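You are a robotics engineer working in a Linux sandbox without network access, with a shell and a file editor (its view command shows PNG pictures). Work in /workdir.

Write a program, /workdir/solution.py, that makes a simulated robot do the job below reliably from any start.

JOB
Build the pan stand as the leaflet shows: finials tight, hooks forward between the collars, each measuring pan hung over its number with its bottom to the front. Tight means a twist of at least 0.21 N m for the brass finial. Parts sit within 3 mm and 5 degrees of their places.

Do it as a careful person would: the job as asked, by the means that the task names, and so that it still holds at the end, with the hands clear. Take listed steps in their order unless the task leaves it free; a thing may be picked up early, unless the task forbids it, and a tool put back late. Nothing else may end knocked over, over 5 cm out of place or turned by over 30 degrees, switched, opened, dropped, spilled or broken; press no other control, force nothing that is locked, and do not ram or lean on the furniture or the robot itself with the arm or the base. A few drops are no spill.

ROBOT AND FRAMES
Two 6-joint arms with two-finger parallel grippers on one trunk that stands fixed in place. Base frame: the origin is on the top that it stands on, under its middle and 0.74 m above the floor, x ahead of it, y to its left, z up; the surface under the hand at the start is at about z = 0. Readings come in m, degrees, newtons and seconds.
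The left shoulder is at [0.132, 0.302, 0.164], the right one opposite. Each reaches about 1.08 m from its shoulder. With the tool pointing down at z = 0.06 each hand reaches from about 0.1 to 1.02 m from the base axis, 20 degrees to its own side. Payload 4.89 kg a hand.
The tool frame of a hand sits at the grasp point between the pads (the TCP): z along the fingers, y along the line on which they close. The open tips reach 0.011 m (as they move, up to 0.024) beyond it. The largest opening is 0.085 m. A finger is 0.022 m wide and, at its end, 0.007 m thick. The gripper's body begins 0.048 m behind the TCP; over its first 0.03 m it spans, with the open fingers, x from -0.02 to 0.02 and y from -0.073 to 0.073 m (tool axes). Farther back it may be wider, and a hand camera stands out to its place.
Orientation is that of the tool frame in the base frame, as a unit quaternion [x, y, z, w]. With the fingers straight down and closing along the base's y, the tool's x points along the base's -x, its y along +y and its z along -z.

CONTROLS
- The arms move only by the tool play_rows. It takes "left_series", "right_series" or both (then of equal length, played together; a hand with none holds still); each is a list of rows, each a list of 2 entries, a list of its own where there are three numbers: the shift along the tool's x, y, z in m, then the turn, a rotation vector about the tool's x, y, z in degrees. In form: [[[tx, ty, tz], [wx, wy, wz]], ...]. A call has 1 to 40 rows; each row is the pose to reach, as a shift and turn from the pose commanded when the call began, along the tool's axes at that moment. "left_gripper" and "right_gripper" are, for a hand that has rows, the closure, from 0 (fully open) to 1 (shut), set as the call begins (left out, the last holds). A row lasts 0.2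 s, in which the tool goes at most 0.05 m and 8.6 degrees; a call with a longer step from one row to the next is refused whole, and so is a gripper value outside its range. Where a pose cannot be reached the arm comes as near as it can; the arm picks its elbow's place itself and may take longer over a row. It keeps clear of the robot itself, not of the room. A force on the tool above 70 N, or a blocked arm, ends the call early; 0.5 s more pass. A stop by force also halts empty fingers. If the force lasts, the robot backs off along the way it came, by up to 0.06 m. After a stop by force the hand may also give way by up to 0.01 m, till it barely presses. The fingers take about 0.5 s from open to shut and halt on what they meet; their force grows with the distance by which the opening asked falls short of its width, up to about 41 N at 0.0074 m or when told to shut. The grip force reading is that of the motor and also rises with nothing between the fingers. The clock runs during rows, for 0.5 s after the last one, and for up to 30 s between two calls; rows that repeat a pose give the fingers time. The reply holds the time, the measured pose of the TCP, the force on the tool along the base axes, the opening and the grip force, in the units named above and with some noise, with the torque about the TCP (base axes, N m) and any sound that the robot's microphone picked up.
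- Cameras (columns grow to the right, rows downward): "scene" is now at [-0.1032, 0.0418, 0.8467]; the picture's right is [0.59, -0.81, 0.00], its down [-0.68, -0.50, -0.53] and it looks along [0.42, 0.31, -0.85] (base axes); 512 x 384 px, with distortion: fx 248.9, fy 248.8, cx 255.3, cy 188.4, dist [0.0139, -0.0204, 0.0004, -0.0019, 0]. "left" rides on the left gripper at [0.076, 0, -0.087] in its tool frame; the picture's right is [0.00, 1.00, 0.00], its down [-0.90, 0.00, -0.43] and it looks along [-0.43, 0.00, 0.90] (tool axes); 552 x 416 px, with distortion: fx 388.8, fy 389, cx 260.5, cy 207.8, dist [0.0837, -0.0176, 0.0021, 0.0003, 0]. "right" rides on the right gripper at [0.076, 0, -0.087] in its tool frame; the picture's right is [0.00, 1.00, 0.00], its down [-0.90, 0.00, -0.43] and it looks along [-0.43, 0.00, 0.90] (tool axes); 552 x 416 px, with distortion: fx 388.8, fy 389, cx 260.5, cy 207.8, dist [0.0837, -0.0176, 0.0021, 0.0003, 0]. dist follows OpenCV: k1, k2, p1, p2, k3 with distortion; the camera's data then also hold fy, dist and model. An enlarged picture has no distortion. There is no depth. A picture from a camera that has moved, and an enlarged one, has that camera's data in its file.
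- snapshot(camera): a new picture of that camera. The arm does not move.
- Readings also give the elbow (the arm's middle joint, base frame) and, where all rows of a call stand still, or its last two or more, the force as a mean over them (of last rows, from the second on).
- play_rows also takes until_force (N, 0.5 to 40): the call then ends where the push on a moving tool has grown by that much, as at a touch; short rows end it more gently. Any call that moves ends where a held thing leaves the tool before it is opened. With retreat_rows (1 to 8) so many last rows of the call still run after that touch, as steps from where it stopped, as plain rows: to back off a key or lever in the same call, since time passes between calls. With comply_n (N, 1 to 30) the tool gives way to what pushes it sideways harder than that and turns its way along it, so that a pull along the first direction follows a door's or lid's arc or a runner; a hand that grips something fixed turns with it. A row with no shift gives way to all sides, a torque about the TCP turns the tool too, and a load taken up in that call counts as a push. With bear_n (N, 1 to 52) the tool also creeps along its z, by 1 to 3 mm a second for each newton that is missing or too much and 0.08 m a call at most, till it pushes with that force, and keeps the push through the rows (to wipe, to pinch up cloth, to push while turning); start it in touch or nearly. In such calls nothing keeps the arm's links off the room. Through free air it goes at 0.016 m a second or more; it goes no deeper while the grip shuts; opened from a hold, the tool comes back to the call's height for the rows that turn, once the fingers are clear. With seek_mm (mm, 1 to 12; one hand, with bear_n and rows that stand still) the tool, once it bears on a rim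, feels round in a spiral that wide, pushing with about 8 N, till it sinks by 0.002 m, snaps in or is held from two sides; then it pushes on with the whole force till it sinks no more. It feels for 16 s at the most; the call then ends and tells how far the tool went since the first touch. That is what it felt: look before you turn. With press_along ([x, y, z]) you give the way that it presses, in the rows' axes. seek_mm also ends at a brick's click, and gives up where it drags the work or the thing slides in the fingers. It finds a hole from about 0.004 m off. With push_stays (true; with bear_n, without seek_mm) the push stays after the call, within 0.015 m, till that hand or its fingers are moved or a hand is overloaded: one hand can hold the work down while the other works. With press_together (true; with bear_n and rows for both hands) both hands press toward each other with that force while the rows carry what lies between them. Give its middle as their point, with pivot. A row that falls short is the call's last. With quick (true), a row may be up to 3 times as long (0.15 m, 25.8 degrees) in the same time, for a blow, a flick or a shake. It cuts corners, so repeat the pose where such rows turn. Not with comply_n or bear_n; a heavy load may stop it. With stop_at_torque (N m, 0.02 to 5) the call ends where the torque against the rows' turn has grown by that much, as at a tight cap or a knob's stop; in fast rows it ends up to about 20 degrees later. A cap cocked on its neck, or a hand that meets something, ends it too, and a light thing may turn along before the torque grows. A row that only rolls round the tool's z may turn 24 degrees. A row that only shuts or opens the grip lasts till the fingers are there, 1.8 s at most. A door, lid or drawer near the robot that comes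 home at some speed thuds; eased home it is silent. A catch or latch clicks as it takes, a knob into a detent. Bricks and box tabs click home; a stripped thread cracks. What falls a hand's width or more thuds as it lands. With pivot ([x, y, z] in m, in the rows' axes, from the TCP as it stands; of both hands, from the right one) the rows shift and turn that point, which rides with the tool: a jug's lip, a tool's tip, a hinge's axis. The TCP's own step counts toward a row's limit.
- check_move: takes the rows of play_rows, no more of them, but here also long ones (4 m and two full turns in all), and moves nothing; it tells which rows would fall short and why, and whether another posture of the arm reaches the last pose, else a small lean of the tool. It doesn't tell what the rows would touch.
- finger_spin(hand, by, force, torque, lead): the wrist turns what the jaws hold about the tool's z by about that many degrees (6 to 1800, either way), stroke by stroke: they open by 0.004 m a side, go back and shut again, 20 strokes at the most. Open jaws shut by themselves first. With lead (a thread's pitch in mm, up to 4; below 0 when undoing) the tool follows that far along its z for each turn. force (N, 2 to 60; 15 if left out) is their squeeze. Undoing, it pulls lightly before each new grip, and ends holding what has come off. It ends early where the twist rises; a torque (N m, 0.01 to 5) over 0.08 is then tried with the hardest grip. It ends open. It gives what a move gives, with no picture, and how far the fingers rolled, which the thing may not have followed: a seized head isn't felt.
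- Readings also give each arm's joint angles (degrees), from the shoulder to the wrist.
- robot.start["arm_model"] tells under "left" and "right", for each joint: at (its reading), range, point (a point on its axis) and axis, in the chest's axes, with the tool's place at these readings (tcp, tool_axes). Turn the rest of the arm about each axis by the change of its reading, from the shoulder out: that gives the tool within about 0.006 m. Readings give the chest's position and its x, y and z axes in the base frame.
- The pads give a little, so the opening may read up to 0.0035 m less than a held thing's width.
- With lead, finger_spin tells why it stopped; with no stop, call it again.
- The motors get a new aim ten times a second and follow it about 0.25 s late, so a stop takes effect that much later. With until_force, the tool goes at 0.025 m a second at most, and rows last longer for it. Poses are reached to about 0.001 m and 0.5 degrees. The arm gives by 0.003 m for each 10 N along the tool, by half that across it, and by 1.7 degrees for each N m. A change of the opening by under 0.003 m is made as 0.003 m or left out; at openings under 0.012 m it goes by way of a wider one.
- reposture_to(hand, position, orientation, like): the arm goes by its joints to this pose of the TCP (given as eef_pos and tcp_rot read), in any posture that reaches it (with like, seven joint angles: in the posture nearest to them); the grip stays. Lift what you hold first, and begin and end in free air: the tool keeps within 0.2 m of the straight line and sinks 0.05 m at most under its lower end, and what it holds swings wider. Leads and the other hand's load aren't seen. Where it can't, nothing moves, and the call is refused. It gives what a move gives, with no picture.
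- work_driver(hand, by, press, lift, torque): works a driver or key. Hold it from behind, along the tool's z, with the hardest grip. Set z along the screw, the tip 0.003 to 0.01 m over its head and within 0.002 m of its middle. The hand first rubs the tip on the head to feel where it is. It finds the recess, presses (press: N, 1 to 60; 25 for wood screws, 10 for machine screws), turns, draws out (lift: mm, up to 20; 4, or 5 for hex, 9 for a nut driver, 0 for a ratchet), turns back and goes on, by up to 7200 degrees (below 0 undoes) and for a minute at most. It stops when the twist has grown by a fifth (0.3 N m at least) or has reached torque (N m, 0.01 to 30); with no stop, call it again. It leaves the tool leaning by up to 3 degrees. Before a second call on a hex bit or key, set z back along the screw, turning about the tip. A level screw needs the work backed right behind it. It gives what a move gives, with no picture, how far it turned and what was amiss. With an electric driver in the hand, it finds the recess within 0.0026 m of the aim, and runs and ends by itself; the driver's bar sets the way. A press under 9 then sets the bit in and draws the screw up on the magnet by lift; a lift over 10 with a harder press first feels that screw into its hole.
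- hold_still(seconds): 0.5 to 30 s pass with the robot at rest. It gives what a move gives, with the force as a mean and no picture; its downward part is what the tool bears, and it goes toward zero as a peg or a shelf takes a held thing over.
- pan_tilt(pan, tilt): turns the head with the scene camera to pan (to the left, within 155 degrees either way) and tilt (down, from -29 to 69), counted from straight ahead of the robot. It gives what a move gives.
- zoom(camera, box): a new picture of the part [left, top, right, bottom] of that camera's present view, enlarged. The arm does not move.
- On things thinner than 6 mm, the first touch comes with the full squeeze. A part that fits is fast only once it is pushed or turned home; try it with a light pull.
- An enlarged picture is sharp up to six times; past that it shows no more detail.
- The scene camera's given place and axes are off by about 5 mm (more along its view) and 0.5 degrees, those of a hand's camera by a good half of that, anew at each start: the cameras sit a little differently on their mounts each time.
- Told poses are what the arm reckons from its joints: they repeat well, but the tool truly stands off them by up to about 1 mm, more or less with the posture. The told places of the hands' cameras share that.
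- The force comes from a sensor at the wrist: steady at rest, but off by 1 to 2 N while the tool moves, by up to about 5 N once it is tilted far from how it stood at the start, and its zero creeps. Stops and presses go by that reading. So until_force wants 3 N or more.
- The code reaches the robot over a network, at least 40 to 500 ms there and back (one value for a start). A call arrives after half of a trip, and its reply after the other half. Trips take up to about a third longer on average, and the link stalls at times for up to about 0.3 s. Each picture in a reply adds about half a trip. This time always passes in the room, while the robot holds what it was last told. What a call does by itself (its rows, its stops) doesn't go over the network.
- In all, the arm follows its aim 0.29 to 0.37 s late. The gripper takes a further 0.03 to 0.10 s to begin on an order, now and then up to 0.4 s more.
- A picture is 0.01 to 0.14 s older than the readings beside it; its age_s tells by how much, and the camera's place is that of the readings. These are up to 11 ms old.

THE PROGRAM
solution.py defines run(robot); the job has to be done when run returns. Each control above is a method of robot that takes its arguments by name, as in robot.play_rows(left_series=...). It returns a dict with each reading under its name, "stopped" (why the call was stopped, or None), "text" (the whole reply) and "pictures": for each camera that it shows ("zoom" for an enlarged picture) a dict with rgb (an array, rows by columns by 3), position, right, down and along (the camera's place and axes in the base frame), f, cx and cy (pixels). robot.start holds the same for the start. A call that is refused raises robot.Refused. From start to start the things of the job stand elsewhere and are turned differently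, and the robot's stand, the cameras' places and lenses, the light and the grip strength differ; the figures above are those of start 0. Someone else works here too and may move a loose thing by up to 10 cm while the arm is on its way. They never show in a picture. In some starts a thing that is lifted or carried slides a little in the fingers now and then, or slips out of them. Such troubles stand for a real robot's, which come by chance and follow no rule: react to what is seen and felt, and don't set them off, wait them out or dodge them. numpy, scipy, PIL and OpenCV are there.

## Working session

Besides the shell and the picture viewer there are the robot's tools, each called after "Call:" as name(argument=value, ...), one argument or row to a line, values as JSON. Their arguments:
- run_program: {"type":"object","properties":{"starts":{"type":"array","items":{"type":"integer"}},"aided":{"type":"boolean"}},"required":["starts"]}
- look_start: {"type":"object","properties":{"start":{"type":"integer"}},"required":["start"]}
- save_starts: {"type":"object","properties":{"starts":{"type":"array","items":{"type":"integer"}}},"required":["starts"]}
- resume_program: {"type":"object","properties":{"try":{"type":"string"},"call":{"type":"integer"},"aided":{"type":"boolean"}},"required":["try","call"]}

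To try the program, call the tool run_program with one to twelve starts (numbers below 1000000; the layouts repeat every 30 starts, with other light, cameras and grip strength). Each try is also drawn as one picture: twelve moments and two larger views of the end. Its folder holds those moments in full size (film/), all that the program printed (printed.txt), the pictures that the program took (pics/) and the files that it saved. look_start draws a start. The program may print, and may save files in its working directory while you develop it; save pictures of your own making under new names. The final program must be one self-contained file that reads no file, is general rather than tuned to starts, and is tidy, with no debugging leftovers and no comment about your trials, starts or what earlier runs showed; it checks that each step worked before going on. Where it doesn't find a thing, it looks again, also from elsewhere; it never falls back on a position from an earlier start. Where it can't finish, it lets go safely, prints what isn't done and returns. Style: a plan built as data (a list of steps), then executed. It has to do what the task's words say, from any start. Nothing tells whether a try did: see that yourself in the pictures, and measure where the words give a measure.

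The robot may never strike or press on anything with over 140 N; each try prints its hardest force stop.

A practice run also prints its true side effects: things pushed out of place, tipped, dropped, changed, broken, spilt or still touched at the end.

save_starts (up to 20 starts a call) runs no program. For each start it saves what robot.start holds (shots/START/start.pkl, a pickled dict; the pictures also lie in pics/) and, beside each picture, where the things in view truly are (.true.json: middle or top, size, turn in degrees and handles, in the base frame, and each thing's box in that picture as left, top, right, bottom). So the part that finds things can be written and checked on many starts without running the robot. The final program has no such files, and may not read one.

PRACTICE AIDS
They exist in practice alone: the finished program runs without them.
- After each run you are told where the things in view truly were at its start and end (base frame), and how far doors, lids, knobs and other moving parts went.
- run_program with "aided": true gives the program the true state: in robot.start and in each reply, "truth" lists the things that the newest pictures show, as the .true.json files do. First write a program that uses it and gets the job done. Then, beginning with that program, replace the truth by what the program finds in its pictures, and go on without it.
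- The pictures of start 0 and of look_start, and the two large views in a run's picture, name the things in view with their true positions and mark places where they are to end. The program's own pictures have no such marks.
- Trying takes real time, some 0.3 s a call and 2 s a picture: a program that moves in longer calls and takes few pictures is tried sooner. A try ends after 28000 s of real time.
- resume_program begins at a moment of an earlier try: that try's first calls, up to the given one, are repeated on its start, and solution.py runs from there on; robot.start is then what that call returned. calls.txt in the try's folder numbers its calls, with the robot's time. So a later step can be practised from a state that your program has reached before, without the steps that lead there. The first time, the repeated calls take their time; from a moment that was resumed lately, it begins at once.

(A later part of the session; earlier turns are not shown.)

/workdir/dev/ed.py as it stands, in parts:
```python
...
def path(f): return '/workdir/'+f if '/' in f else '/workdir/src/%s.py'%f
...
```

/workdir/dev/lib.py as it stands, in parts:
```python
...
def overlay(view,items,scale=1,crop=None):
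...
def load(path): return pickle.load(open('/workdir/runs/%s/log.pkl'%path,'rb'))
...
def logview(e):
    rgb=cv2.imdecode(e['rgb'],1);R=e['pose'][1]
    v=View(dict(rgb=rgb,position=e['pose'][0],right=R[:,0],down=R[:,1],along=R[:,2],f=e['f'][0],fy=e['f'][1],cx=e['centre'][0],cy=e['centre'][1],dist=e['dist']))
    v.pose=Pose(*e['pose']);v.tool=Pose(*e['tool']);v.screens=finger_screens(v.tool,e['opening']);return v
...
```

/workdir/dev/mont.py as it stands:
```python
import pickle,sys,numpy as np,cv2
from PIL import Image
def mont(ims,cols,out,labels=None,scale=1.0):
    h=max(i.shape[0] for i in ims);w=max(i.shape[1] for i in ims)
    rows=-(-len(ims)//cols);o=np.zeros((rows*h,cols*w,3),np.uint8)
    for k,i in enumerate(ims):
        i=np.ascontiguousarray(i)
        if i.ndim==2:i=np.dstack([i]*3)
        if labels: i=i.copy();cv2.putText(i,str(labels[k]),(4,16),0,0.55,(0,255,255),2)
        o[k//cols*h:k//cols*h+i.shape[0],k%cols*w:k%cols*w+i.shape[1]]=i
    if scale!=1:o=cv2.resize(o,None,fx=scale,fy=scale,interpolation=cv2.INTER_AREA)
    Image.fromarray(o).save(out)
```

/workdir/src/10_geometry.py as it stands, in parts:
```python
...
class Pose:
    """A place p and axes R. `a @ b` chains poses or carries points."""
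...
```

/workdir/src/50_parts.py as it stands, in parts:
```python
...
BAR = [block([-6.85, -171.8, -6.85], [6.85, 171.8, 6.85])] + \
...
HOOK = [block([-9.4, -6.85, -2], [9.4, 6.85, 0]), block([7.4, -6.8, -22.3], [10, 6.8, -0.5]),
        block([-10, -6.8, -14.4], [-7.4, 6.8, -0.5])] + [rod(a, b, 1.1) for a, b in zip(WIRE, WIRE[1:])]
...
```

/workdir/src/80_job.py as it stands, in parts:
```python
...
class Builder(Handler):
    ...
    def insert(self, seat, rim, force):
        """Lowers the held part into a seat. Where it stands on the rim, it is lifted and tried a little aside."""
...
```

Call:
run_program(
  starts=[205,206,207,209,210,211,212,213,214,216,217,218],
)

```text
start 205: the program ran to its end; ended at 1378 s after 574 calls; force stops 0; side effects: none; picture: runs/049_start205/film.png
truly, at the start (base frame, m): limestone foot middle [0.231, 0.423, 0.024], turned 95.0 degrees; square brass post middle [0.248, 0.034, 0.123], turned 89.0 degrees; square brass post middle [0.249, 0.134, 0.123], turned 89.0 degrees; collared brass rail middle [0.458, 0.403, 0.027], turned 90.0 degrees; saddle hook middle [0.361, 0.01, 0.049], turned 89.0 degrees; saddle hook middle [0.362, 0.058, 0.049], turned 89.0 degrees; saddle hook middle [0.363, 0.106, 0.049], turned 89.0 degrees; saddle hook middle [0.364, 0.154, 0.049], turned 89.0 degrees; small measuring pan middle [0.406, 0.8, 0.026], turned -90.0 degrees; large measuring pan middle [0.406, 0.7, 0.029], turned -90.0 degrees; brass finial middle [0.443, 0.03, 0.027], turned 89.0 degrees; brass finial middle [0.444, 0.13, 0.027], turned 89.0 degrees; hook board middle [0.348, 0.082, 0.037], turned 89.0 degrees; rail board middle [0.436, 0.429, 0.009], turned 93.0 degrees; pan board middle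 [0.325, 0.75, 0.006], turned 90.0 degrees
truly, at the end (base frame, m): limestone foot middle [0.309, 0.428, 0.024], turned 95.0 degrees; square brass post middle [0.295, 0.587, 0.132], turned 93.0 degrees; square brass post middle [0.324, 0.269, 0.132], turned 93.0 degrees; collared brass rail middle [0.31, 0.427, 0.228], turned 95.0 degrees; saddle hook middle [0.314, 0.535, 0.211], turned 95.0 degrees; saddle hook middle [0.32, 0.464, 0.211], turned 95.0 degrees; saddle hook middle [0.327, 0.394, 0.211], turned 95.0 degrees; saddle hook middle [0.333, 0.321, 0.211], turned 95.0 degrees; tiny measuring pan middle [0.341, 0.321, 0.143], turned -83.0 degrees; small measuring pan middle [0.335, 0.394, 0.139], turned -87.0 degrees; medium measuring pan middle [0.329, 0.465, 0.136], turned -85.0 degrees; large measuring pan middle [0.321, 0.536, 0.133], turned -86.0 degrees; brass finial middle [0.295, 0.587, 0.25], turned 65.0 degrees; brass finial middle [0.324, 0.269, 0.25], turned 65.0 degrees; rail board middle [0.436, 0.429, 0.009], turned 93.0 degrees
80 ml pan | The pan stand is built.
END clock 1378 real 1108 calls 574 pics 185

start 206: the program ran to its end; ended at 1253 s after 497 calls; force stops 0; side effects: none; picture: runs/049_start206/film.png
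truly, at the start (base frame, m): limestone foot middle [0.223, 0.471, 0.024], turned 88.0 degrees; square brass post middle [0.25, 0.065, 0.123], turned 83.0 degrees; square brass post middle [0.261, 0.164, 0.123], turned 83.0 degrees; collared brass rail middle [0.452, 0.481, 0.022], turned 111.0 degrees; saddle hook middle [0.361, 0.03, 0.049], turned 83.0 degrees; saddle hook middle [0.366, 0.077, 0.049], turned 83.0 degrees; saddle hook middle [0.372, 0.125, 0.049], turned 83.0 degrees; saddle hook middle [0.378, 0.173, 0.049], turned 83.0 degrees; small measuring pan middle [0.406, 0.85, 0.026], turned -90.0 degrees; large measuring pan middle [0.406, 0.75, 0.029], turned -90.0 degrees; brass finial middle [0.443, 0.042, 0.027], turned 83.0 degrees; brass finial middle [0.443, 0.16, 0.027], turned 115.0 degrees; rail board middle [0.42, 0.462, 0.009], turned 92.0 degrees; hook board middle [0.355, 0.103, 0.037], turned 83.0 degrees; pan board middle [0.325, 0.8, 0.006], turned 90.0 degrees
truly, at the end (base frame, m): limestone foot middle [0.31, 0.471, 0.024], turned 91.0 degrees; square brass post middle [0.309, 0.631, 0.132], turned 89.0 degrees; square brass post middle [0.312, 0.311, 0.132], turned 89.0 degrees; collared brass rail middle [0.31, 0.471, 0.228], turned 90.0 degrees; saddle hook middle [0.323, 0.578, 0.211], turned 90.0 degrees; saddle hook middle [0.323, 0.506, 0.211], turned 90.0 degrees; saddle hook middle [0.324, 0.433, 0.211], turned 90.0 degrees; saddle hook middle [0.324, 0.363, 0.211], turned 90.0 degrees; tiny measuring pan middle [0.333, 0.363, 0.143], turned -89.0 degrees; small measuring pan middle [0.333, 0.433, 0.139], turned -90.0 degrees; medium measuring pan middle [0.331, 0.506, 0.136], turned -91.0 degrees; large measuring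 pan middle [0.33, 0.578, 0.133], turned -89.0 degrees; brass finial middle [0.309, 0.631, 0.25], turned 64.0 degrees; brass finial middle [0.312, 0.311, 0.25], turned 84.0 degrees; rail board middle [0.42, 0.462, 0.009], turned 92.0 degrees
80 ml pan | The pan stand is built.
END clock 1253 real 1003 calls 497 pics 175

start 207: the program ran to its end; ended at 1196 s after 510 calls; force stops 0; side effects: none; picture: runs/049_start207/film.png
truly, at the start (base frame, m): limestone foot middle [0.303, 0.411, 0.024], turned 85.0 degrees; square brass post middle [0.297, 0.024, 0.123], turned 85.0 degrees; square brass post middle [0.306, 0.124, 0.123], turned 85.0 degrees; collared brass rail middle [0.469, 0.415, 0.025], turned 78.0 degrees; saddle hook middle [0.409, -0.008, 0.049], turned 85.0 degrees; saddle hook middle [0.413, 0.04, 0.049], turned 85.0 degrees; saddle hook middle [0.417, 0.088, 0.049], turned 85.0 degrees; saddle hook middle [0.422, 0.136, 0.049], turned 85.0 degrees; small measuring pan middle [0.463, 0.808, 0.026], turned -92.0 degrees; large measuring pan middle [0.458, 0.709, 0.029], turned -92.0 degrees; brass finial middle [0.476, -0.006, 0.027], turned -54.0 degrees; brass finial middle [0.472, 0.109, 0.027], turned 178.0 degrees; hook board middle [0.401, 0.065, 0.037], turned 85.0 degrees; rail board middle [0.469, 0.415, 0.009], turned 78.0 degrees; pan board middle [0.379, 0.762, 0.006], turned 88.0 degrees
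truly, at the end (base frame, m): limestone foot middle [0.36, 0.407, 0.024], turned 82.0 degrees; square brass post middle [0.382, 0.566, 0.132], turned 81.0 degrees; square brass post middle [0.339, 0.249, 0.132], turned 81.0 degrees; collared brass rail middle [0.361, 0.407, 0.228], turned 82.0 degrees; saddle hook middle [0.389, 0.513, 0.211], turned 82.0 degrees; saddle hook middle [0.379, 0.441, 0.211], turned 82.0 degrees; saddle hook middle [0.369, 0.369, 0.211], turned 82.0 degrees; saddle hook middle [0.36, 0.298, 0.211], turned 82.0 degrees; tiny measuring pan middle [0.368, 0.297, 0.143], turned -99.0 degrees; small measuring pan middle [0.378, 0.367, 0.139], turned -97.0 degrees; medium measuring pan middle [0.388, 0.439, 0.136], turned -98.0 degrees; large measuring pan middle [0.397, 0.511, 0.133], turned -96.0 degrees; brass finial middle [0.382, 0.565, 0.25], turned -83.0 degrees; brass finial middle [0.339, 0.249, 0.25], turned 152.0 degrees; rail board middle [0.474, 0.415, 0.009], turned 81.0 degrees
80 ml pan | The pan stand is built.
END clock 1196 real 974 calls 510 pics 180

start 209: the program ran to its end; ended at 1397 s after 553 calls; force stops 0; side effects: none; picture: runs/049_start209/film.png
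truly, at the start (base frame, m): limestone foot middle [0.285, 0.407, 0.024], turned 91.0 degrees; square brass post middle [0.312, 0.021, 0.123], turned 92.0 degrees; square brass post middle [0.308, 0.121, 0.123], turned 92.0 degrees; collared brass rail middle [0.447, 0.42, 0.025], turned 89.0 degrees; saddle hook middle [0.427, 0.003, 0.049], turned 92.0 degrees; saddle hook middle [0.425, 0.051, 0.049], turned 92.0 degrees; saddle hook middle [0.423, 0.099, 0.049], turned 92.0 degrees; saddle hook middle [0.422, 0.147, 0.049], turned 92.0 degrees; tiny measuring pan middle [0.303, 0.716, 0.024], turned -85.0 degrees; small measuring pan middle [0.452, 0.829, 0.026], turned -85.0 degrees; medium measuring pan middle [0.295, 0.816, 0.028], turned -85.0 degrees; large measuring pan middle [0.46, 0.729, 0.029], turned -85.0 degrees; brass finial middle [0.516, 0.012, 0.027], turned -98.0 degrees; brass finial middle [0.503, 0.128, 0.027], turned 92.0 degrees; hook board middle [0.41, 0.075, 0.037], turned 92.0 degrees; rail board middle [0.447, 0.42, 0.009], turned 89.0 degrees
truly, at the end (base frame, m): limestone foot middle [0.342, 0.399, 0.024], turned 89.0 degrees; square brass post middle [0.344, 0.559, 0.132], turned 87.0 degrees; square brass post middle [0.339, 0.239, 0.132], turned 87.0 degrees; collared brass rail middle [0.342, 0.399, 0.228], turned 89.0 degrees; saddle hook middle [0.357, 0.508, 0.211], turned 89.0 degrees; saddle hook middle [0.356, 0.435, 0.211], turned 89.0 degrees; saddle hook middle [0.355, 0.364, 0.211], turned 89.0 degrees; saddle hook middle [0.354, 0.29, 0.211], turned 89.0 degrees; tiny measuring pan middle [0.362, 0.29, 0.143], turned -91.0 degrees; small measuring pan middle [0.362, 0.364, 0.139], turned -91.0 degrees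; medium measuring pan middle [0.363, 0.435, 0.136], turned -91.0 degrees; large measuring pan middle [0.365, 0.508, 0.133], turned -91.0 degrees; brass finial middle [0.345, 0.559, 0.25], turned -140.0 degrees; brass finial middle [0.339, 0.239, 0.25], turned 75.0 degrees; rail board middle [0.447, 0.42, 0.009], turned 89.0 degrees
80 ml pan | The pan stand is built.
END clock 1397 real 1092 calls 553 pics 201

start 210: the program ran to its end; ended at 1648 s after 640 calls; force stops 0; side effects: none; picture: runs/049_start210/film.png
truly, at the start (base frame, m): limestone foot middle [0.297, 0.41, 0.024], turned 93.0 degrees; square brass post middle [0.299, 0.012, 0.123], turned 91.0 degrees; square brass post middle [0.297, 0.112, 0.123], turned 91.0 degrees; collared brass rail middle [0.488, 0.47, 0.027], turned -92.0 degrees; saddle hook middle [0.414, -0.008, 0.049], turned 91.0 degrees; saddle hook middle [0.413, 0.04, 0.049], turned 91.0 degrees; saddle hook middle [0.412, 0.088, 0.049], turned 91.0 degrees; saddle hook middle [0.411, 0.136, 0.049], turned 91.0 degrees; tiny measuring pan middle [0.298, 0.7, 0.024], turned -90.0 degrees; small measuring pan middle [0.456, 0.8, 0.026], turned -90.0 degrees; large measuring pan middle [0.456, 0.7, 0.029], turned -90.0 degrees; brass finial middle [0.494, 0.015, 0.027], turned 91.0 degrees; brass finial middle [0.511, 0.099, 0.027], turned 2.0 degrees; hook board middle [0.398, 0.063, 0.037], turned 91.0 degrees; rail board middle [0.474, 0.425, 0.009], turned 86.0 degrees; pan board middle [0.375, 0.75, 0.006], turned 90.0 degrees
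truly, at the end (base frame, m): limestone foot middle [0.353, 0.407, 0.024], turned 90.0 degrees; square brass post middle [0.353, 0.567, 0.132], turned 89.0 degrees; square brass post middle [0.355, 0.247, 0.132], turned 89.0 degrees; collared brass rail middle [0.355, 0.407, 0.228], turned -90.0 degrees; saddle hook middle [0.367, 0.515, 0.211], turned 90.0 degrees; saddle hook middle [0.368, 0.442, 0.211], turned 90.0 degrees; saddle hook middle [0.368, 0.37, 0.211], turned 90.0 degrees; saddle hook middle [0.369, 0.298, 0.211], turned 90.0 degrees; tiny measuring pan middle [0.377, 0.298, 0.143], turned -89.0 degrees; small measuring pan middle [0.377, 0.37, 0.139], turned -90.0 degrees; medium measuring pan middle [0.377, 0.442, 0.136], turned -90.0 degrees; large measuring pan middle [0.375, 0.515, 0.133], turned -93.0 degrees; brass finial middle [0.353, 0.567, 0.25], turned 65.0 degrees; brass finial middle [0.355, 0.248, 0.25], turned -19.0 degrees; rail board middle [0.474, 0.425, 0.009], turned 86.0 degrees
80 ml pan | The pan stand is built.
END clock 1648 real 1265 calls 640 pics 225

start 211: the program ran to its end; ended at 1299 s after 546 calls; force stops 0; side effects: none; picture: runs/049_start211/film.png
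truly, at the start (base frame, m): limestone foot middle [0.29, 0.423, 0.024], turned 90.0 degrees; square brass post middle [0.285, 0.035, 0.123], turned 90.0 degrees; square brass post middle [0.285, 0.135, 0.123], turned 90.0 degrees; collared brass rail middle [0.463, 0.393, 0.026], turned 76.0 degrees; saddle hook middle [0.399, 0.013, 0.049], turned 90.0 degrees; saddle hook middle [0.399, 0.061, 0.049], turned 90.0 degrees; saddle hook middle [0.399, 0.109, 0.049], turned 90.0 degrees; saddle hook middle [0.399, 0.157, 0.049], turned 90.0 degrees; small measuring pan middle [0.456, 0.8, 0.026], turned -90.0 degrees; large measuring pan middle [0.456, 0.7, 0.029], turned -90.0 degrees; brass finial middle [0.48, 0.035, 0.027], turned 90.0 degrees; brass finial middle [0.479, 0.146, 0.027], turned -44.0 degrees; hook board middle [0.385, 0.085, 0.037], turned 90.0 degrees; rail board middle [0.478, 0.425, 0.009], turned 90.0 degrees; pan board middle [0.375, 0.75, 0.006], turned 90.0 degrees
truly, at the end (base frame, m): limestone foot middle [0.347, 0.421, 0.024], turned 93.0 degrees; square brass post middle [0.338, 0.581, 0.132], turned 92.0 degrees; square brass post middle [0.356, 0.261, 0.132], turned 91.0 degrees; collared brass rail middle [0.347, 0.422, 0.228], turned 93.0 degrees; saddle hook middle [0.354, 0.53, 0.211], turned 93.0 degrees; saddle hook middle [0.358, 0.458, 0.211], turned 93.0 degrees; saddle hook middle [0.362, 0.386, 0.211], turned 93.0 degrees; saddle hook middle [0.366, 0.316, 0.211], turned 93.0 degrees; tiny measuring pan middle [0.374, 0.316, 0.143], turned -86.0 degrees; small measuring pan middle [0.37, 0.386, 0.139], turned -86.0 degrees; medium measuring pan middle [0.367, 0.459, 0.136], turned -87.0 degrees; large measuring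 pan middle [0.362, 0.531, 0.133], turned -87.0 degrees; brass finial middle [0.338, 0.581, 0.25], turned 57.0 degrees; brass finial middle [0.356, 0.261, 0.25], turned -65.0 degrees; rail board middle [0.478, 0.425, 0.009], turned 90.0 degrees
80 ml pan | The pan stand is built.
END clock 1299 real 1043 calls 546 pics 189

start 212: the program ran to its end; ended at 1427 s after 543 calls; force stops 0; side effects: none; picture: runs/049_start212/film.png
truly, at the start (base frame, m): limestone foot middle [0.281, 0.524, 0.024], turned 97.0 degrees; square brass post middle [0.287, 0.134, 0.123], turned 90.0 degrees; square brass post middle [0.286, 0.234, 0.123], turned 90.0 degrees; collared brass rail middle [0.47, 0.52, 0.025], turned 90.0 degrees; saddle hook middle [0.401, 0.112, 0.049], turned 90.0 degrees; saddle hook middle [0.401, 0.208, 0.049], turned 90.0 degrees; tiny measuring pan middle [0.298, 0.8, 0.024], turned -90.0 degrees; small measuring pan middle [0.456, 0.9, 0.026], turned -90.0 degrees; medium measuring pan middle [0.298, 0.9, 0.028], turned -90.0 degrees; large measuring pan middle [0.456, 0.8, 0.029], turned -90.0 degrees; brass finial middle [0.493, 0.146, 0.027], turned 14.0 degrees; brass finial middle [0.481, 0.235, 0.027], turned 90.0 degrees; pan board middle [0.375, 0.85, 0.006], turned 90.0 degrees; hook board middle [0.386, 0.184, 0.037], turned 90.0 degrees; teal t-shirt middle [0.255, 1.148, 0.022], its own corners (two of the hem, then the upper outer ends) [[0.232, 1.199, 0.003], [0.261, 1.144, 0.002], [0.193, 1.116, 0.001], [0.37, 1.192, 0.001]], the middle of its top edge [0.29, 1.103, 0.002], 22% lying open; pan stand leaflet middle [0.03, 0.807, 0.133], turned 99.0 degrees
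truly, at the end (base frame, m): limestone foot middle [0.337, 0.523, 0.024], turned 99.0 degrees; square brass post middle [0.312, 0.681, 0.132], turned 98.0 degrees; square brass post middle [0.364, 0.365, 0.132], turned 98.0 degrees; collared brass rail middle [0.338, 0.524, 0.228], turned 99.0 degrees; saddle hook middle [0.334, 0.633, 0.211], turned 99.0 degrees; saddle hook middle [0.345, 0.561, 0.211], turned 99.0 degrees; saddle hook middle [0.357, 0.491, 0.211], turned 99.0 degrees; saddle hook middle [0.368, 0.419, 0.211], turned 99.0 degrees; tiny measuring pan middle [0.377, 0.421, 0.143], turned -81.0 degrees; small measuring pan middle [0.365, 0.493, 0.139], turned -81.0 degrees; medium measuring pan middle [0.353, 0.563, 0.136], turned -81.0 degrees; large measuring pan middle [0.341, 0.634, 0.133], turned -82.0 degrees; brass finial middle [0.312, 0.681, 0.25], turned -10.0 degrees; brass finial middle [0.364, 0.365, 0.25], turned 64.0 degrees; rail board middle [0.47, 0.52, 0.009], turned 90.0 degrees
80 ml pan | The pan stand is built.
END clock 1427 real 1084 calls 543 pics 190

start 213: the program ran to its end; ended at 1279 s after 527 calls; force stops 0; side effects: none; picture: runs/049_start213/film.png
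truly, at the start (base frame, m): limestone foot middle [0.302, 0.508, 0.024], turned 88.0 degrees; square brass post middle [0.303, 0.116, 0.123], turned 87.0 degrees; square brass post middle [0.307, 0.216, 0.123], turned 87.0 degrees; collared brass rail middle [0.478, 0.487, 0.024], turned 65.0 degrees; saddle hook middle [0.416, 0.089, 0.049], turned 87.0 degrees; saddle hook middle [0.42, 0.185, 0.049], turned 87.0 degrees; saddle hook middle [0.422, 0.233, 0.049], turned 87.0 degrees; tiny measuring pan middle [0.298, 0.8, 0.024], turned -90.0 degrees; small measuring pan middle [0.456, 0.9, 0.026], turned -90.0 degrees; large measuring pan middle [0.456, 0.8, 0.029], turned -90.0 degrees; brass finial middle [0.497, 0.108, 0.027], turned 87.0 degrees; brass finial middle [0.482, 0.211, 0.027], turned 87.0 degrees; rail board middle [0.463, 0.519, 0.009], turned 93.0 degrees; hook board middle [0.405, 0.162, 0.037], turned 87.0 degrees
truly, at the end (base frame, m): limestone foot middle [0.344, 0.502, 0.024], turned 96.0 degrees; square brass post middle [0.327, 0.661, 0.132], turned 94.0 degrees; square brass post middle [0.361, 0.343, 0.132], turned 94.0 degrees; collared brass rail middle [0.343, 0.503, 0.228], turned 96.0 degrees; saddle hook middle [0.345, 0.612, 0.211], turned 96.0 degrees; saddle hook middle [0.353, 0.539, 0.211], turned 96.0 degrees; saddle hook middle [0.361, 0.467, 0.211], turned 96.0 degrees; saddle hook middle [0.368, 0.398, 0.211], turned 96.0 degrees; tiny measuring pan middle [0.377, 0.398, 0.143], turned -83.0 degrees; small measuring pan middle [0.369, 0.468, 0.139], turned -84.0 degrees; medium measuring pan middle [0.362, 0.54, 0.136], turned -85.0 degrees; large measuring pan middle [0.354, 0.613, 0.133], turned -84.0 degrees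; brass finial middle [0.327, 0.661, 0.25], turned 61.0 degrees; brass finial middle [0.361, 0.343, 0.25], turned 63.0 degrees; rail board middle [0.463, 0.519, 0.009], turned 93.0 degrees
80 ml pan | The pan stand is built.
END clock 1278 real 1005 calls 527 pics 189

start 214: the program ran to its end; ended at 1360 s after 529 calls; force stops 0; side effects: none; picture: runs/049_start214/film.png
truly, at the start (base frame, m): limestone foot middle [0.299, 0.421, 0.024], turned 91.0 degrees; square brass post middle [0.292, 0.013, 0.123], turned 90.0 degrees; square brass post middle [0.292, 0.113, 0.123], turned 90.0 degrees; collared brass rail middle [0.446, 0.486, 0.025], turned -103.0 degrees; saddle hook middle [0.406, -0.009, 0.049], turned 90.0 degrees; saddle hook middle [0.407, 0.039, 0.049], turned 90.0 degrees; saddle hook middle [0.407, 0.087, 0.049], turned 90.0 degrees; saddle hook middle [0.407, 0.135, 0.049], turned 90.0 degrees; small measuring pan middle [0.462, 0.798, 0.026], turned -92.0 degrees; large measuring pan middle [0.458, 0.698, 0.029], turned -92.0 degrees; brass finial middle [0.495, 0.03, 0.027], turned 156.0 degrees; brass finial middle [0.476, 0.124, 0.027], turned 44.0 degrees; hook board middle [0.392, 0.063, 0.037], turned 90.0 degrees; pan board middle [0.379, 0.752, 0.006], turned 88.0 degrees; rail board middle [0.46, 0.418, 0.009], turned 88.0 degrees
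truly, at the end (base frame, m): limestone foot middle [0.348, 0.406, 0.024], turned 90.0 degrees; square brass post middle [0.348, 0.566, 0.132], turned 88.0 degrees; square brass post middle [0.348, 0.246, 0.132], turned 88.0 degrees; collared brass rail middle [0.348, 0.406, 0.228], turned -90.0 degrees; saddle hook middle [0.362, 0.513, 0.211], turned 90.0 degrees; saddle hook middle [0.362, 0.441, 0.211], turned 90.0 degrees; saddle hook middle [0.361, 0.371, 0.211], turned 90.0 degrees; saddle hook middle [0.361, 0.296, 0.211], turned 90.0 degrees; tiny measuring pan middle [0.369, 0.295, 0.143], turned -90.0 degrees; small measuring pan middle [0.37, 0.372, 0.139], turned -90.0 degrees; medium measuring pan middle [0.37, 0.441, 0.136], turned -92.0 degrees; large measuring pan middle [0.37, 0.513, 0.133], turned -90.0 degrees; brass finial middle [0.348, 0.566, 0.25], turned 132.0 degrees; brass finial middle [0.348, 0.246, 0.25], turned 16.0 degrees; rail board middle [0.46, 0.418, 0.009], turned 88.0 degrees
80 ml pan | The pan stand is built.
END clock 1360 real 1079 calls 529 pics 188

start 216: the program ran to its end; ended at 1363 s after 559 calls; force stops 0; side effects: none; picture: runs/049_start216/film.png
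truly, at the start (base frame, m): limestone foot middle [0.297, 0.464, 0.024], turned 92.0 degrees; square brass post middle [0.298, 0.065, 0.123], turned 95.0 degrees; square brass post middle [0.29, 0.164, 0.123], turned 95.0 degrees; collared brass rail middle [0.451, 0.494, 0.024], turned -102.0 degrees; saddle hook middle [0.414, 0.052, 0.049], turned 95.0 degrees; saddle hook middle [0.41, 0.1, 0.049], turned 95.0 degrees; saddle hook middle [0.406, 0.148, 0.049], turned 95.0 degrees; saddle hook middle [0.402, 0.195, 0.049], turned 95.0 degrees; tiny measuring pan middle [0.298, 0.75, 0.024], turned -90.0 degrees; small measuring pan middle [0.456, 0.85, 0.026], turned -90.0 degrees; medium measuring pan middle [0.298, 0.85, 0.028], turned -90.0 degrees; large measuring pan middle [0.456, 0.75, 0.029], turned -90.0 degrees; brass finial middle [0.492, 0.08, 0.027], turned 95.0 degrees; brass finial middle [0.484, 0.18, 0.027], turned 95.0 degrees; pan board middle [0.375, 0.8, 0.006], turned 90.0 degrees; hook board middle [0.394, 0.122, 0.037], turned 95.0 degrees
truly, at the end (base frame, m): limestone foot middle [0.353, 0.463, 0.024], turned 93.0 degrees; square brass post middle [0.346, 0.623, 0.132], turned 91.0 degrees; square brass post middle [0.36, 0.303, 0.132], turned 91.0 degrees; collared brass rail middle [0.353, 0.463, 0.228], turned -87.0 degrees; saddle hook middle [0.361, 0.573, 0.211], turned 93.0 degrees; saddle hook middle [0.365, 0.5, 0.211], turned 93.0 degrees; saddle hook middle [0.368, 0.426, 0.211], turned 93.0 degrees; saddle hook middle [0.371, 0.356, 0.211], turned 93.0 degrees; tiny measuring pan middle [0.379, 0.356, 0.143], turned -87.0 degrees; small measuring pan middle [0.377, 0.427, 0.139], turned -88.0 degrees; medium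 measuring pan middle [0.372, 0.5, 0.136], turned -88.0 degrees; large measuring pan middle [0.37, 0.573, 0.133], turned -87.0 degrees; brass finial middle [0.346, 0.623, 0.25], turned 68.0 degrees; brass finial middle [0.36, 0.303, 0.25], turned 63.0 degrees; rail board middle [0.474, 0.472, 0.009], turned 91.0 degrees
80 ml pan | The pan stand is built.
END clock 1363 real 1106 calls 559 pics 201

start 217: the program ran to its end; ended at 1451 s after 606 calls; force stops 0; side effects: none; picture: runs/049_start217/film.png
truly, at the start (base frame, m): limestone foot middle [0.215, 0.462, 0.024], turned 92.0 degrees; square brass post middle [0.263, 0.066, 0.123], turned 88.0 degrees; square brass post middle [0.267, 0.166, 0.123], turned 88.0 degrees; collared brass rail middle [0.425, 0.469, 0.025], turned 84.0 degrees; saddle hook middle [0.377, 0.04, 0.049], turned 88.0 degrees; saddle hook middle [0.378, 0.088, 0.049], turned 88.0 degrees; saddle hook middle [0.38, 0.136, 0.049], turned 88.0 degrees; saddle hook middle [0.382, 0.184, 0.049], turned 88.0 degrees; small measuring pan middle [0.407, 0.851, 0.026], turned -87.0 degrees; large measuring pan middle [0.413, 0.751, 0.029], turned -87.0 degrees; brass finial middle [0.458, 0.059, 0.027], turned 88.0 degrees; brass finial middle [0.462, 0.159, 0.027], turned 88.0 degrees; rail board middle [0.425, 0.469, 0.009], turned 84.0 degrees; hook board middle [0.365, 0.112, 0.037], turned 88.0 degrees
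truly, at the end (base frame, m): limestone foot middle [0.301, 0.443, 0.024], turned 89.0 degrees; square brass post middle [0.303, 0.603, 0.132], turned 88.0 degrees; square brass post middle [0.3, 0.284, 0.132], turned 88.0 degrees; collared brass rail middle [0.302, 0.444, 0.228], turned 90.0 degrees; saddle hook middle [0.316, 0.552, 0.211], turned 90.0 degrees; saddle hook middle [0.315, 0.48, 0.211], turned 90.0 degrees; saddle hook middle [0.315, 0.406, 0.211], turned 90.0 degrees; saddle hook middle [0.314, 0.336, 0.211], turned 90.0 degrees; tiny measuring pan middle [0.322, 0.335, 0.143], turned -90.0 degrees; small measuring pan middle [0.323, 0.406, 0.139], turned -90.0 degrees; medium measuring pan middle [0.324, 0.48, 0.136], turned -90.0 degrees; large measuring pan middle [0.324, 0.551, 0.133], turned -91.0 degrees; brass finial middle [0.303, 0.603, 0.25], turned -26.0 degrees; brass finial middle [0.3, 0.284, 0.25], turned 72.0 degrees; rail board middle [0.425, 0.469, 0.009], turned 84.0 degrees
80 ml pan | The pan stand is built.
END clock 1450 real 1172 calls 606 pics 207

start 218: the program ran to its end; ended at 1499 s after 604 calls; force stops 0; side effects: none; picture: runs/049_start218/film.png
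truly, at the start (base frame, m): limestone foot middle [0.279, 0.408, 0.024], turned 88.0 degrees; square brass post middle [0.288, 0.012, 0.123], turned 88.0 degrees; square brass post middle [0.291, 0.112, 0.123], turned 88.0 degrees; collared brass rail middle [0.445, 0.446, 0.027], turned 104.0 degrees; saddle hook middle [0.401, -0.014, 0.049], turned 88.0 degrees; saddle hook middle [0.403, 0.034, 0.049], turned 88.0 degrees; saddle hook middle [0.404, 0.082, 0.049], turned 88.0 degrees; saddle hook middle [0.406, 0.13, 0.049], turned 88.0 degrees; small measuring pan middle [0.456, 0.8, 0.026], turned -90.0 degrees; large measuring pan middle [0.456, 0.7, 0.029], turned -90.0 degrees; brass finial middle [0.483, 0.006, 0.027], turned 88.0 degrees; brass finial middle [0.486, 0.106, 0.027], turned 88.0 degrees; hook board middle [0.389, 0.059, 0.037], turned 88.0 degrees; pan board middle [0.375, 0.75, 0.006], turned 90.0 degrees; rail board middle [0.444, 0.419, 0.009], turned 89.0 degrees
truly, at the end (base frame, m): limestone foot middle [0.357, 0.407, 0.024], turned 89.0 degrees; square brass post middle [0.36, 0.567, 0.132], turned 87.0 degrees; square brass post middle [0.354, 0.247, 0.132], turned 87.0 degrees; collared brass rail middle [0.357, 0.408, 0.228], turned 89.0 degrees; saddle hook middle [0.372, 0.516, 0.211], turned 89.0 degrees; saddle hook middle [0.371, 0.443, 0.211], turned 89.0 degrees; saddle hook middle [0.37, 0.371, 0.211], turned 89.0 degrees; saddle hook middle [0.368, 0.3, 0.211], turned 89.0 degrees; tiny measuring pan middle [0.376, 0.3, 0.143], turned -91.0 degrees; small measuring pan middle [0.378, 0.371, 0.139], turned -91.0 degrees; medium measuring pan middle [0.38, 0.443, 0.136], turned -90.0 degrees; large measuring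 pan middle [0.381, 0.516, 0.133], turned -91.0 degrees; brass finial middle [0.36, 0.567, 0.25], turned 63.0 degrees; brass finial middle [0.354, 0.247, 0.25], turned -137.0 degrees; rail board middle [0.464, 0.418, 0.009], turned 89.0 degrees
80 ml pan | The pan stand is built.
END clock 1499 real 1124 calls 604 pics 210
```

```bash
cd /workdir; for d in runs/049_*; do echo "$d: $(grep -v -E '^(   |==|The pan)' $d/notes.txt | cut -c1-110 | tr '\n' ';')  thud=$(grep -c thud $d/notes.txt) moves=$(grep -c -E '^   (move|sweep) ' $d/notes.txt)"; done; grep -h "SLIP" runs/049_*/notes.txt | cut -c1-140
```

```text
runs/049_start205: hook 3: the hook 2 does not go over the bar;hook 3: the hook 2 does not go over the bar;  thud=0 moves=0
runs/049_start206:   thud=0 moves=0
runs/049_start207:   thud=0 moves=0
runs/049_start209: finial 1: what was held has slipped out of the fingers;finial 2: what was held has slipped out of the fingers;  thud=0 moves=0
runs/049_start210: hook 3: what was held has slipped out of the fingers;hook 3: what was held has slipped out of the fingers;hook 3: what was held has slipped out of the fingers;40 ml pan: what was held has slipped out of the fingers;  thud=0 moves=3
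runs/049_start211:   thud=0 moves=2
runs/049_start212: finial 1: the finial 1 is not where it was;  thud=0 moves=1
runs/049_start213:   thud=0 moves=2
runs/049_start214:   thud=0 moves=1
runs/049_start216:   thud=0 moves=2
runs/049_start217: finial 1: what was held has slipped out of the fingers;hook 3: what was held has slipped out of the fingers;  thud=0 moves=2
runs/049_start218: finial 2: what was held has slipped out of the fingers;  thud=1 moves=2
   SLIP finial 1 hand [502.7 121.2  93. ] mm [-179.89   -0.34 -179.77] deg part [502.5 121.1  66.8] mm [ 0.11  0.34 -0.23] deg from [516.6  
   SLIP finial 2 hand [503.5 128.4  77.4] mm [179.89   0.11 180.  ] deg part [503.6 128.4  51.2] mm [-0.11 -0.11  0.  ] deg from [503.2 128.
   SLIP hook 2 hand [501.1 359.8 127.2] mm [ 90.27 -32.51 179.08] deg part [501.3 366.8 112.1] mm [-0.23 -0.78 -2.48] deg from [399.3  39.4 
   SLIP hook 2 hand [529.5 261.1  60.1] mm [  77.38    3.17 -170.55] deg part [496.8 257.8  46.5] mm [ 62.63  -4.43 -79.22] deg from [517.3 
   SLIP hook 2 hand [398.2  32.7 129.4] mm [ 91.69 -35.22 178.95] deg part [398.3  40.4 114.7] mm [ 1.09 -0.86  0.22] deg from [398.5  40.4 
   SLIP 40 ml pan hand [485.8 786.8 113.5] mm [ 150.44   -0.83 -177.77] deg part [485.8 786.8 113. ] mm [-179.57   -1.84    1.52] deg from [
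   SLIP finial 1 hand [430.7 419.6  84.4] mm [-179.77   -0.   -179.89] deg part [430.7 419.5  58.2] mm [ 0.23  0.   -0.11] deg from [458.8  
   SLIP hook 2 hand [397.3 246.5 131.1] mm [  86.8   -31.33 -179.1 ] deg part [397.4 253.2 115.9] mm [-2.73  0.77 -3.66] deg from [363.7  88
   SLIP finial 2 hand [353.8 247.6 267. ] mm [-160.3     0.45 -179.92] deg part [353.4 247.5 241.5] mm [19.7  -0.48  0.05] deg from [486.1 1
```

View /workdir/runs/049_start210/film.png

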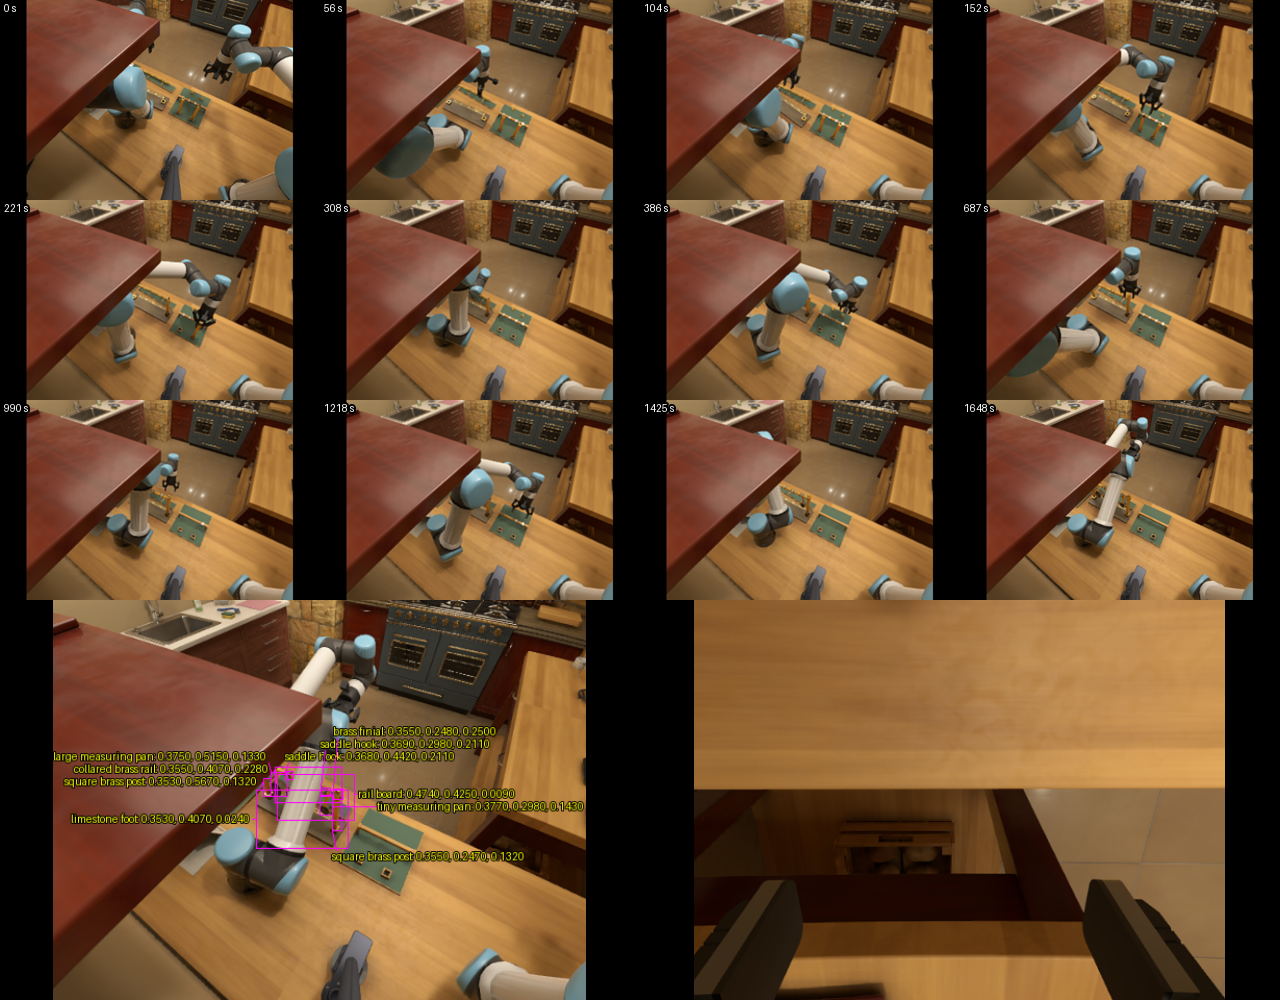

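```bash
cd /workdir; sed -n '/== 20/,/== 21/p' runs/049_start205/notes.txt | cut -c1-170 | head -90; cd dev; cat > /tmp/o.py <<'E'
import sys;sys.path.insert(0,'/workdir/dev')
from lib import *
ims=[]
for s in sys.argv[1:]:
    L=load(s);ims.append(cv2.imdecode(L[-1]['rgb'],1))
cv2.imwrite('/workdir/pics/a.png',np.vstack([np.hstack(ims[:3]),np.hstack(ims[3:])])[...,::-1])
E
cp /tmp/o.py ends.py; python3 ends.py 049_start205 049_start209 049_start210 049_start212 049_start217 049_start218
```

```text
== 20 hook 3 #314 t=899
   refit hook 2 [113] 0.45  [-0.2  0.9  0. ] mm [-0.34 -0.25 -0.07] deg
   refit hook 2 [114] 0.41  [ 0.2 -0.  -0. ] mm [-0.06  0.06 -0.05] deg
   refit hook 2 [113, 114] 0.44  [-0.1  0.   0. ] mm [ 0.06 -0.1  -0.08] deg
   inspect 118 [] [0. 0. 0.] mm [0. 0. 0.] deg
   refit rail [115, 116, 117, 118] 0.57  [-0.3  0.1  0. ] mm [-0.14  0.    0.  ] deg
   #334 play_rows | stopped in row 5 (left hand): touch
   short 0.014558551907648598 [ 1.5 -0.3 -0.6]
   #339 play_rows | stopped in row 5 (left hand): touch
   short 0.013669413672737052 [ 0.1 -0.4 -2.3]
   #342 play_rows | stopped in row 6 (left hand): touch
   #343 play_rows | stopped in row 3 (left hand): touch
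   #344 play_rows | stopped in row 5 (left hand): touch
   short 0.021101877486459752 [-0.8 -1.3 -0.9]
   #349 play_rows | stopped in row 5 (left hand): touch
   short 0.013102176923807662 [-1.  -1.1  0.2]
   #354 play_rows | stopped in row 5 (left hand): touch
   short 0.019525013852133233 [ 1.6 -0.5 -2.5]
hook 3: the hook 2 does not go over the bar
== 20 hook 3 #355 t=974
   inspect 122 [] [0. 0. 0.] mm [0. 0. 0.] deg
   refit rail [119, 120, 121, 122] 0.56  [0.1 0.3 0. ] mm [0.08 0.   0.  ] deg
   #366 play_rows | stopped in row 6 (left hand): touch
   short 0.010847325872263336 [ 2.   0.2 -2.1]
   #371 play_rows | stopped in row 6 (left hand): touch
   short 0.010637504663390751 [ 0.4  0.1 -0.8]
   #376 play_rows | stopped in row 6 (left hand): touch
   short 0.010147325872263357 [ 3.1  0.5 -0.8]
   #381 play_rows | stopped in row 6 (left hand): touch
   short 0.010637504663390751 [ 0.4 -0.2 -0.4]
   #386 play_rows | stopped in row 6 (left hand): touch
   short 0.01045834809251353 [ 4.6 -0.7 -0.4]
hook 3: the hook 2 does not go over the bar
   #391 play_rows | stopped in row 18 (left hand): touch
== 20 hook 3 #393 t=1046
   refit hook 2 [123] 0.41  [-0.  -0.7  0. ] mm [-0.48 -0.09 -0.1 ] deg
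   refit hook 2 [124] 0.31  [-0.4  0.1  0. ] mm [ 0.85 -0.07  0.02] deg
   refit hook 2 [123, 124] 0.37  [ 0.2 -0.1 -0. ] mm [-0.26  0.02 -0.06] deg
   inspect 128 [] [0. 0. 0.] mm [0. 0. 0.] deg
   refit rail [125, 126, 127, 128] 0.59  [-0.2  0.   0. ] mm [-0.04  0.    0.  ] deg
   #414 play_rows | stopped in row 9 (left hand): touch
   short -0.00026384727013059606 [-0.5 -0.4 -0.6]
   refit rail [129] 0.58  [ 0.2 -0.7  0. ] mm [0.04 0.   0.  ] deg
   refit hook 2 [130] 0.45  [-0.1  0.9 -1.4] mm [-0.01 -0.5  -0.  ] deg
== 21 hook 4 #418 t=1088
```

View /workdir/pics/a.png

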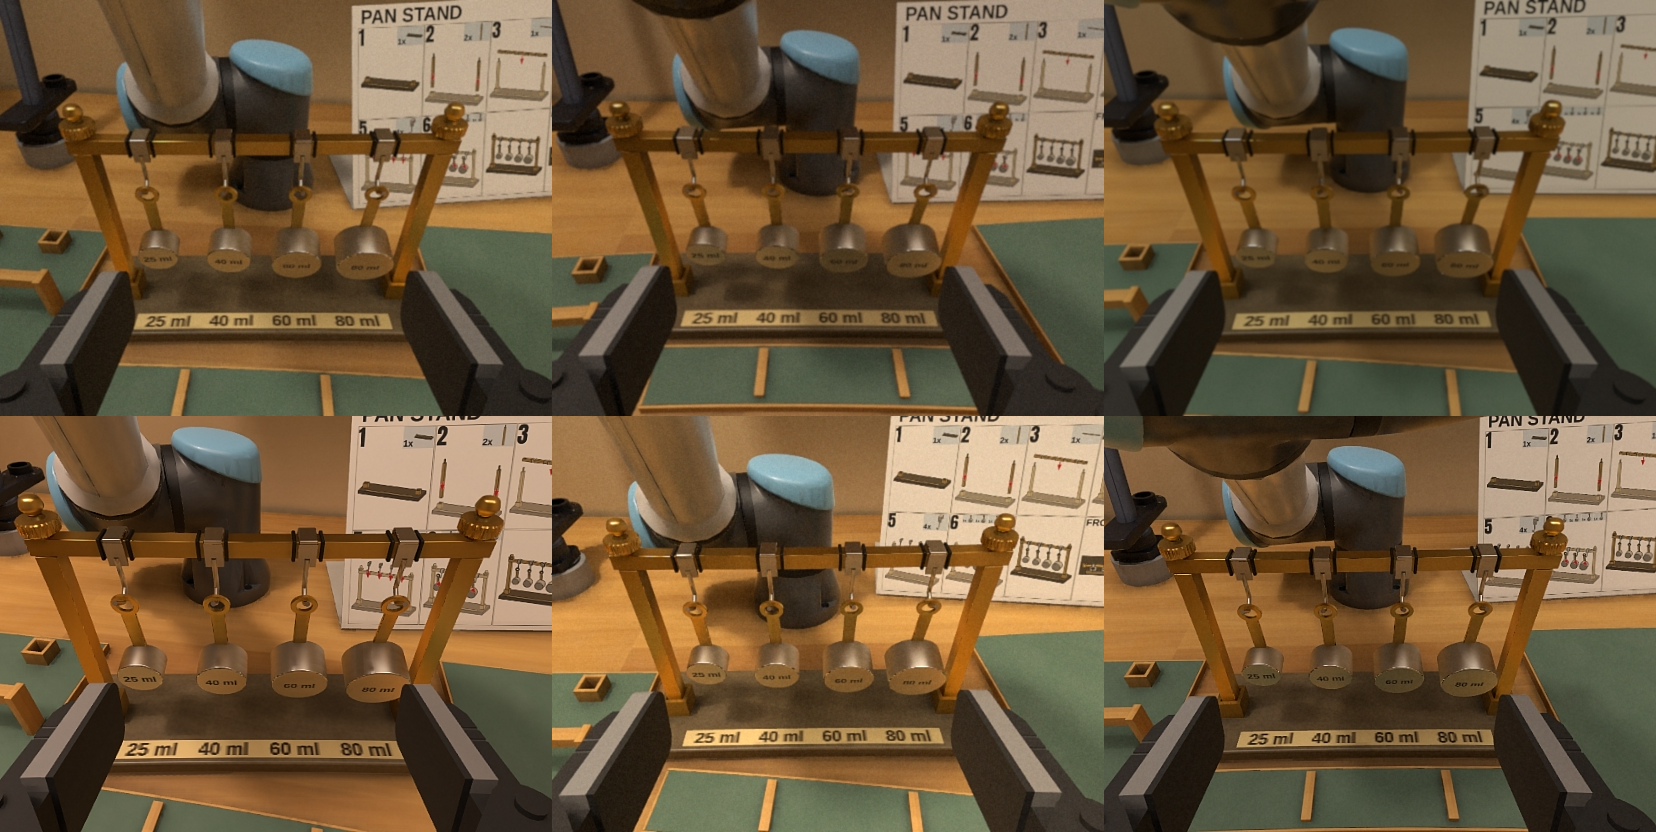

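```bash
cd /workdir/dev; cat > /tmp/o.py <<'E'
import sys;sys.path.insert(0,'/workdir/dev')
from lib import *
L=load('049_start205');ims=[]
for n in (118,122,128,117,121,127):
    e=L[n];v=logview(e);v.screens=[]
    im=overlay(v,[(HOOK,v.tool@Pose(*e['grip'])),(BAR,Pose(*e['parts']['rail']))]);ims.append(cv2.resize(im,(552,416)))
    print(n,e['opening'],e['step'])
cv2.imwrite('/workdir/pics/a.png',np.vstack([np.hstack(ims[:3]),np.hstack(ims[3:])])[...,::-1])
E
python3 /tmp/o.py
```

```text
118 0.02 hook 3
122 0.0203 hook 3
128 0.02 hook 3
117 0.02 hook 3
121 0.0203 hook 3
127 0.02 hook 3
```

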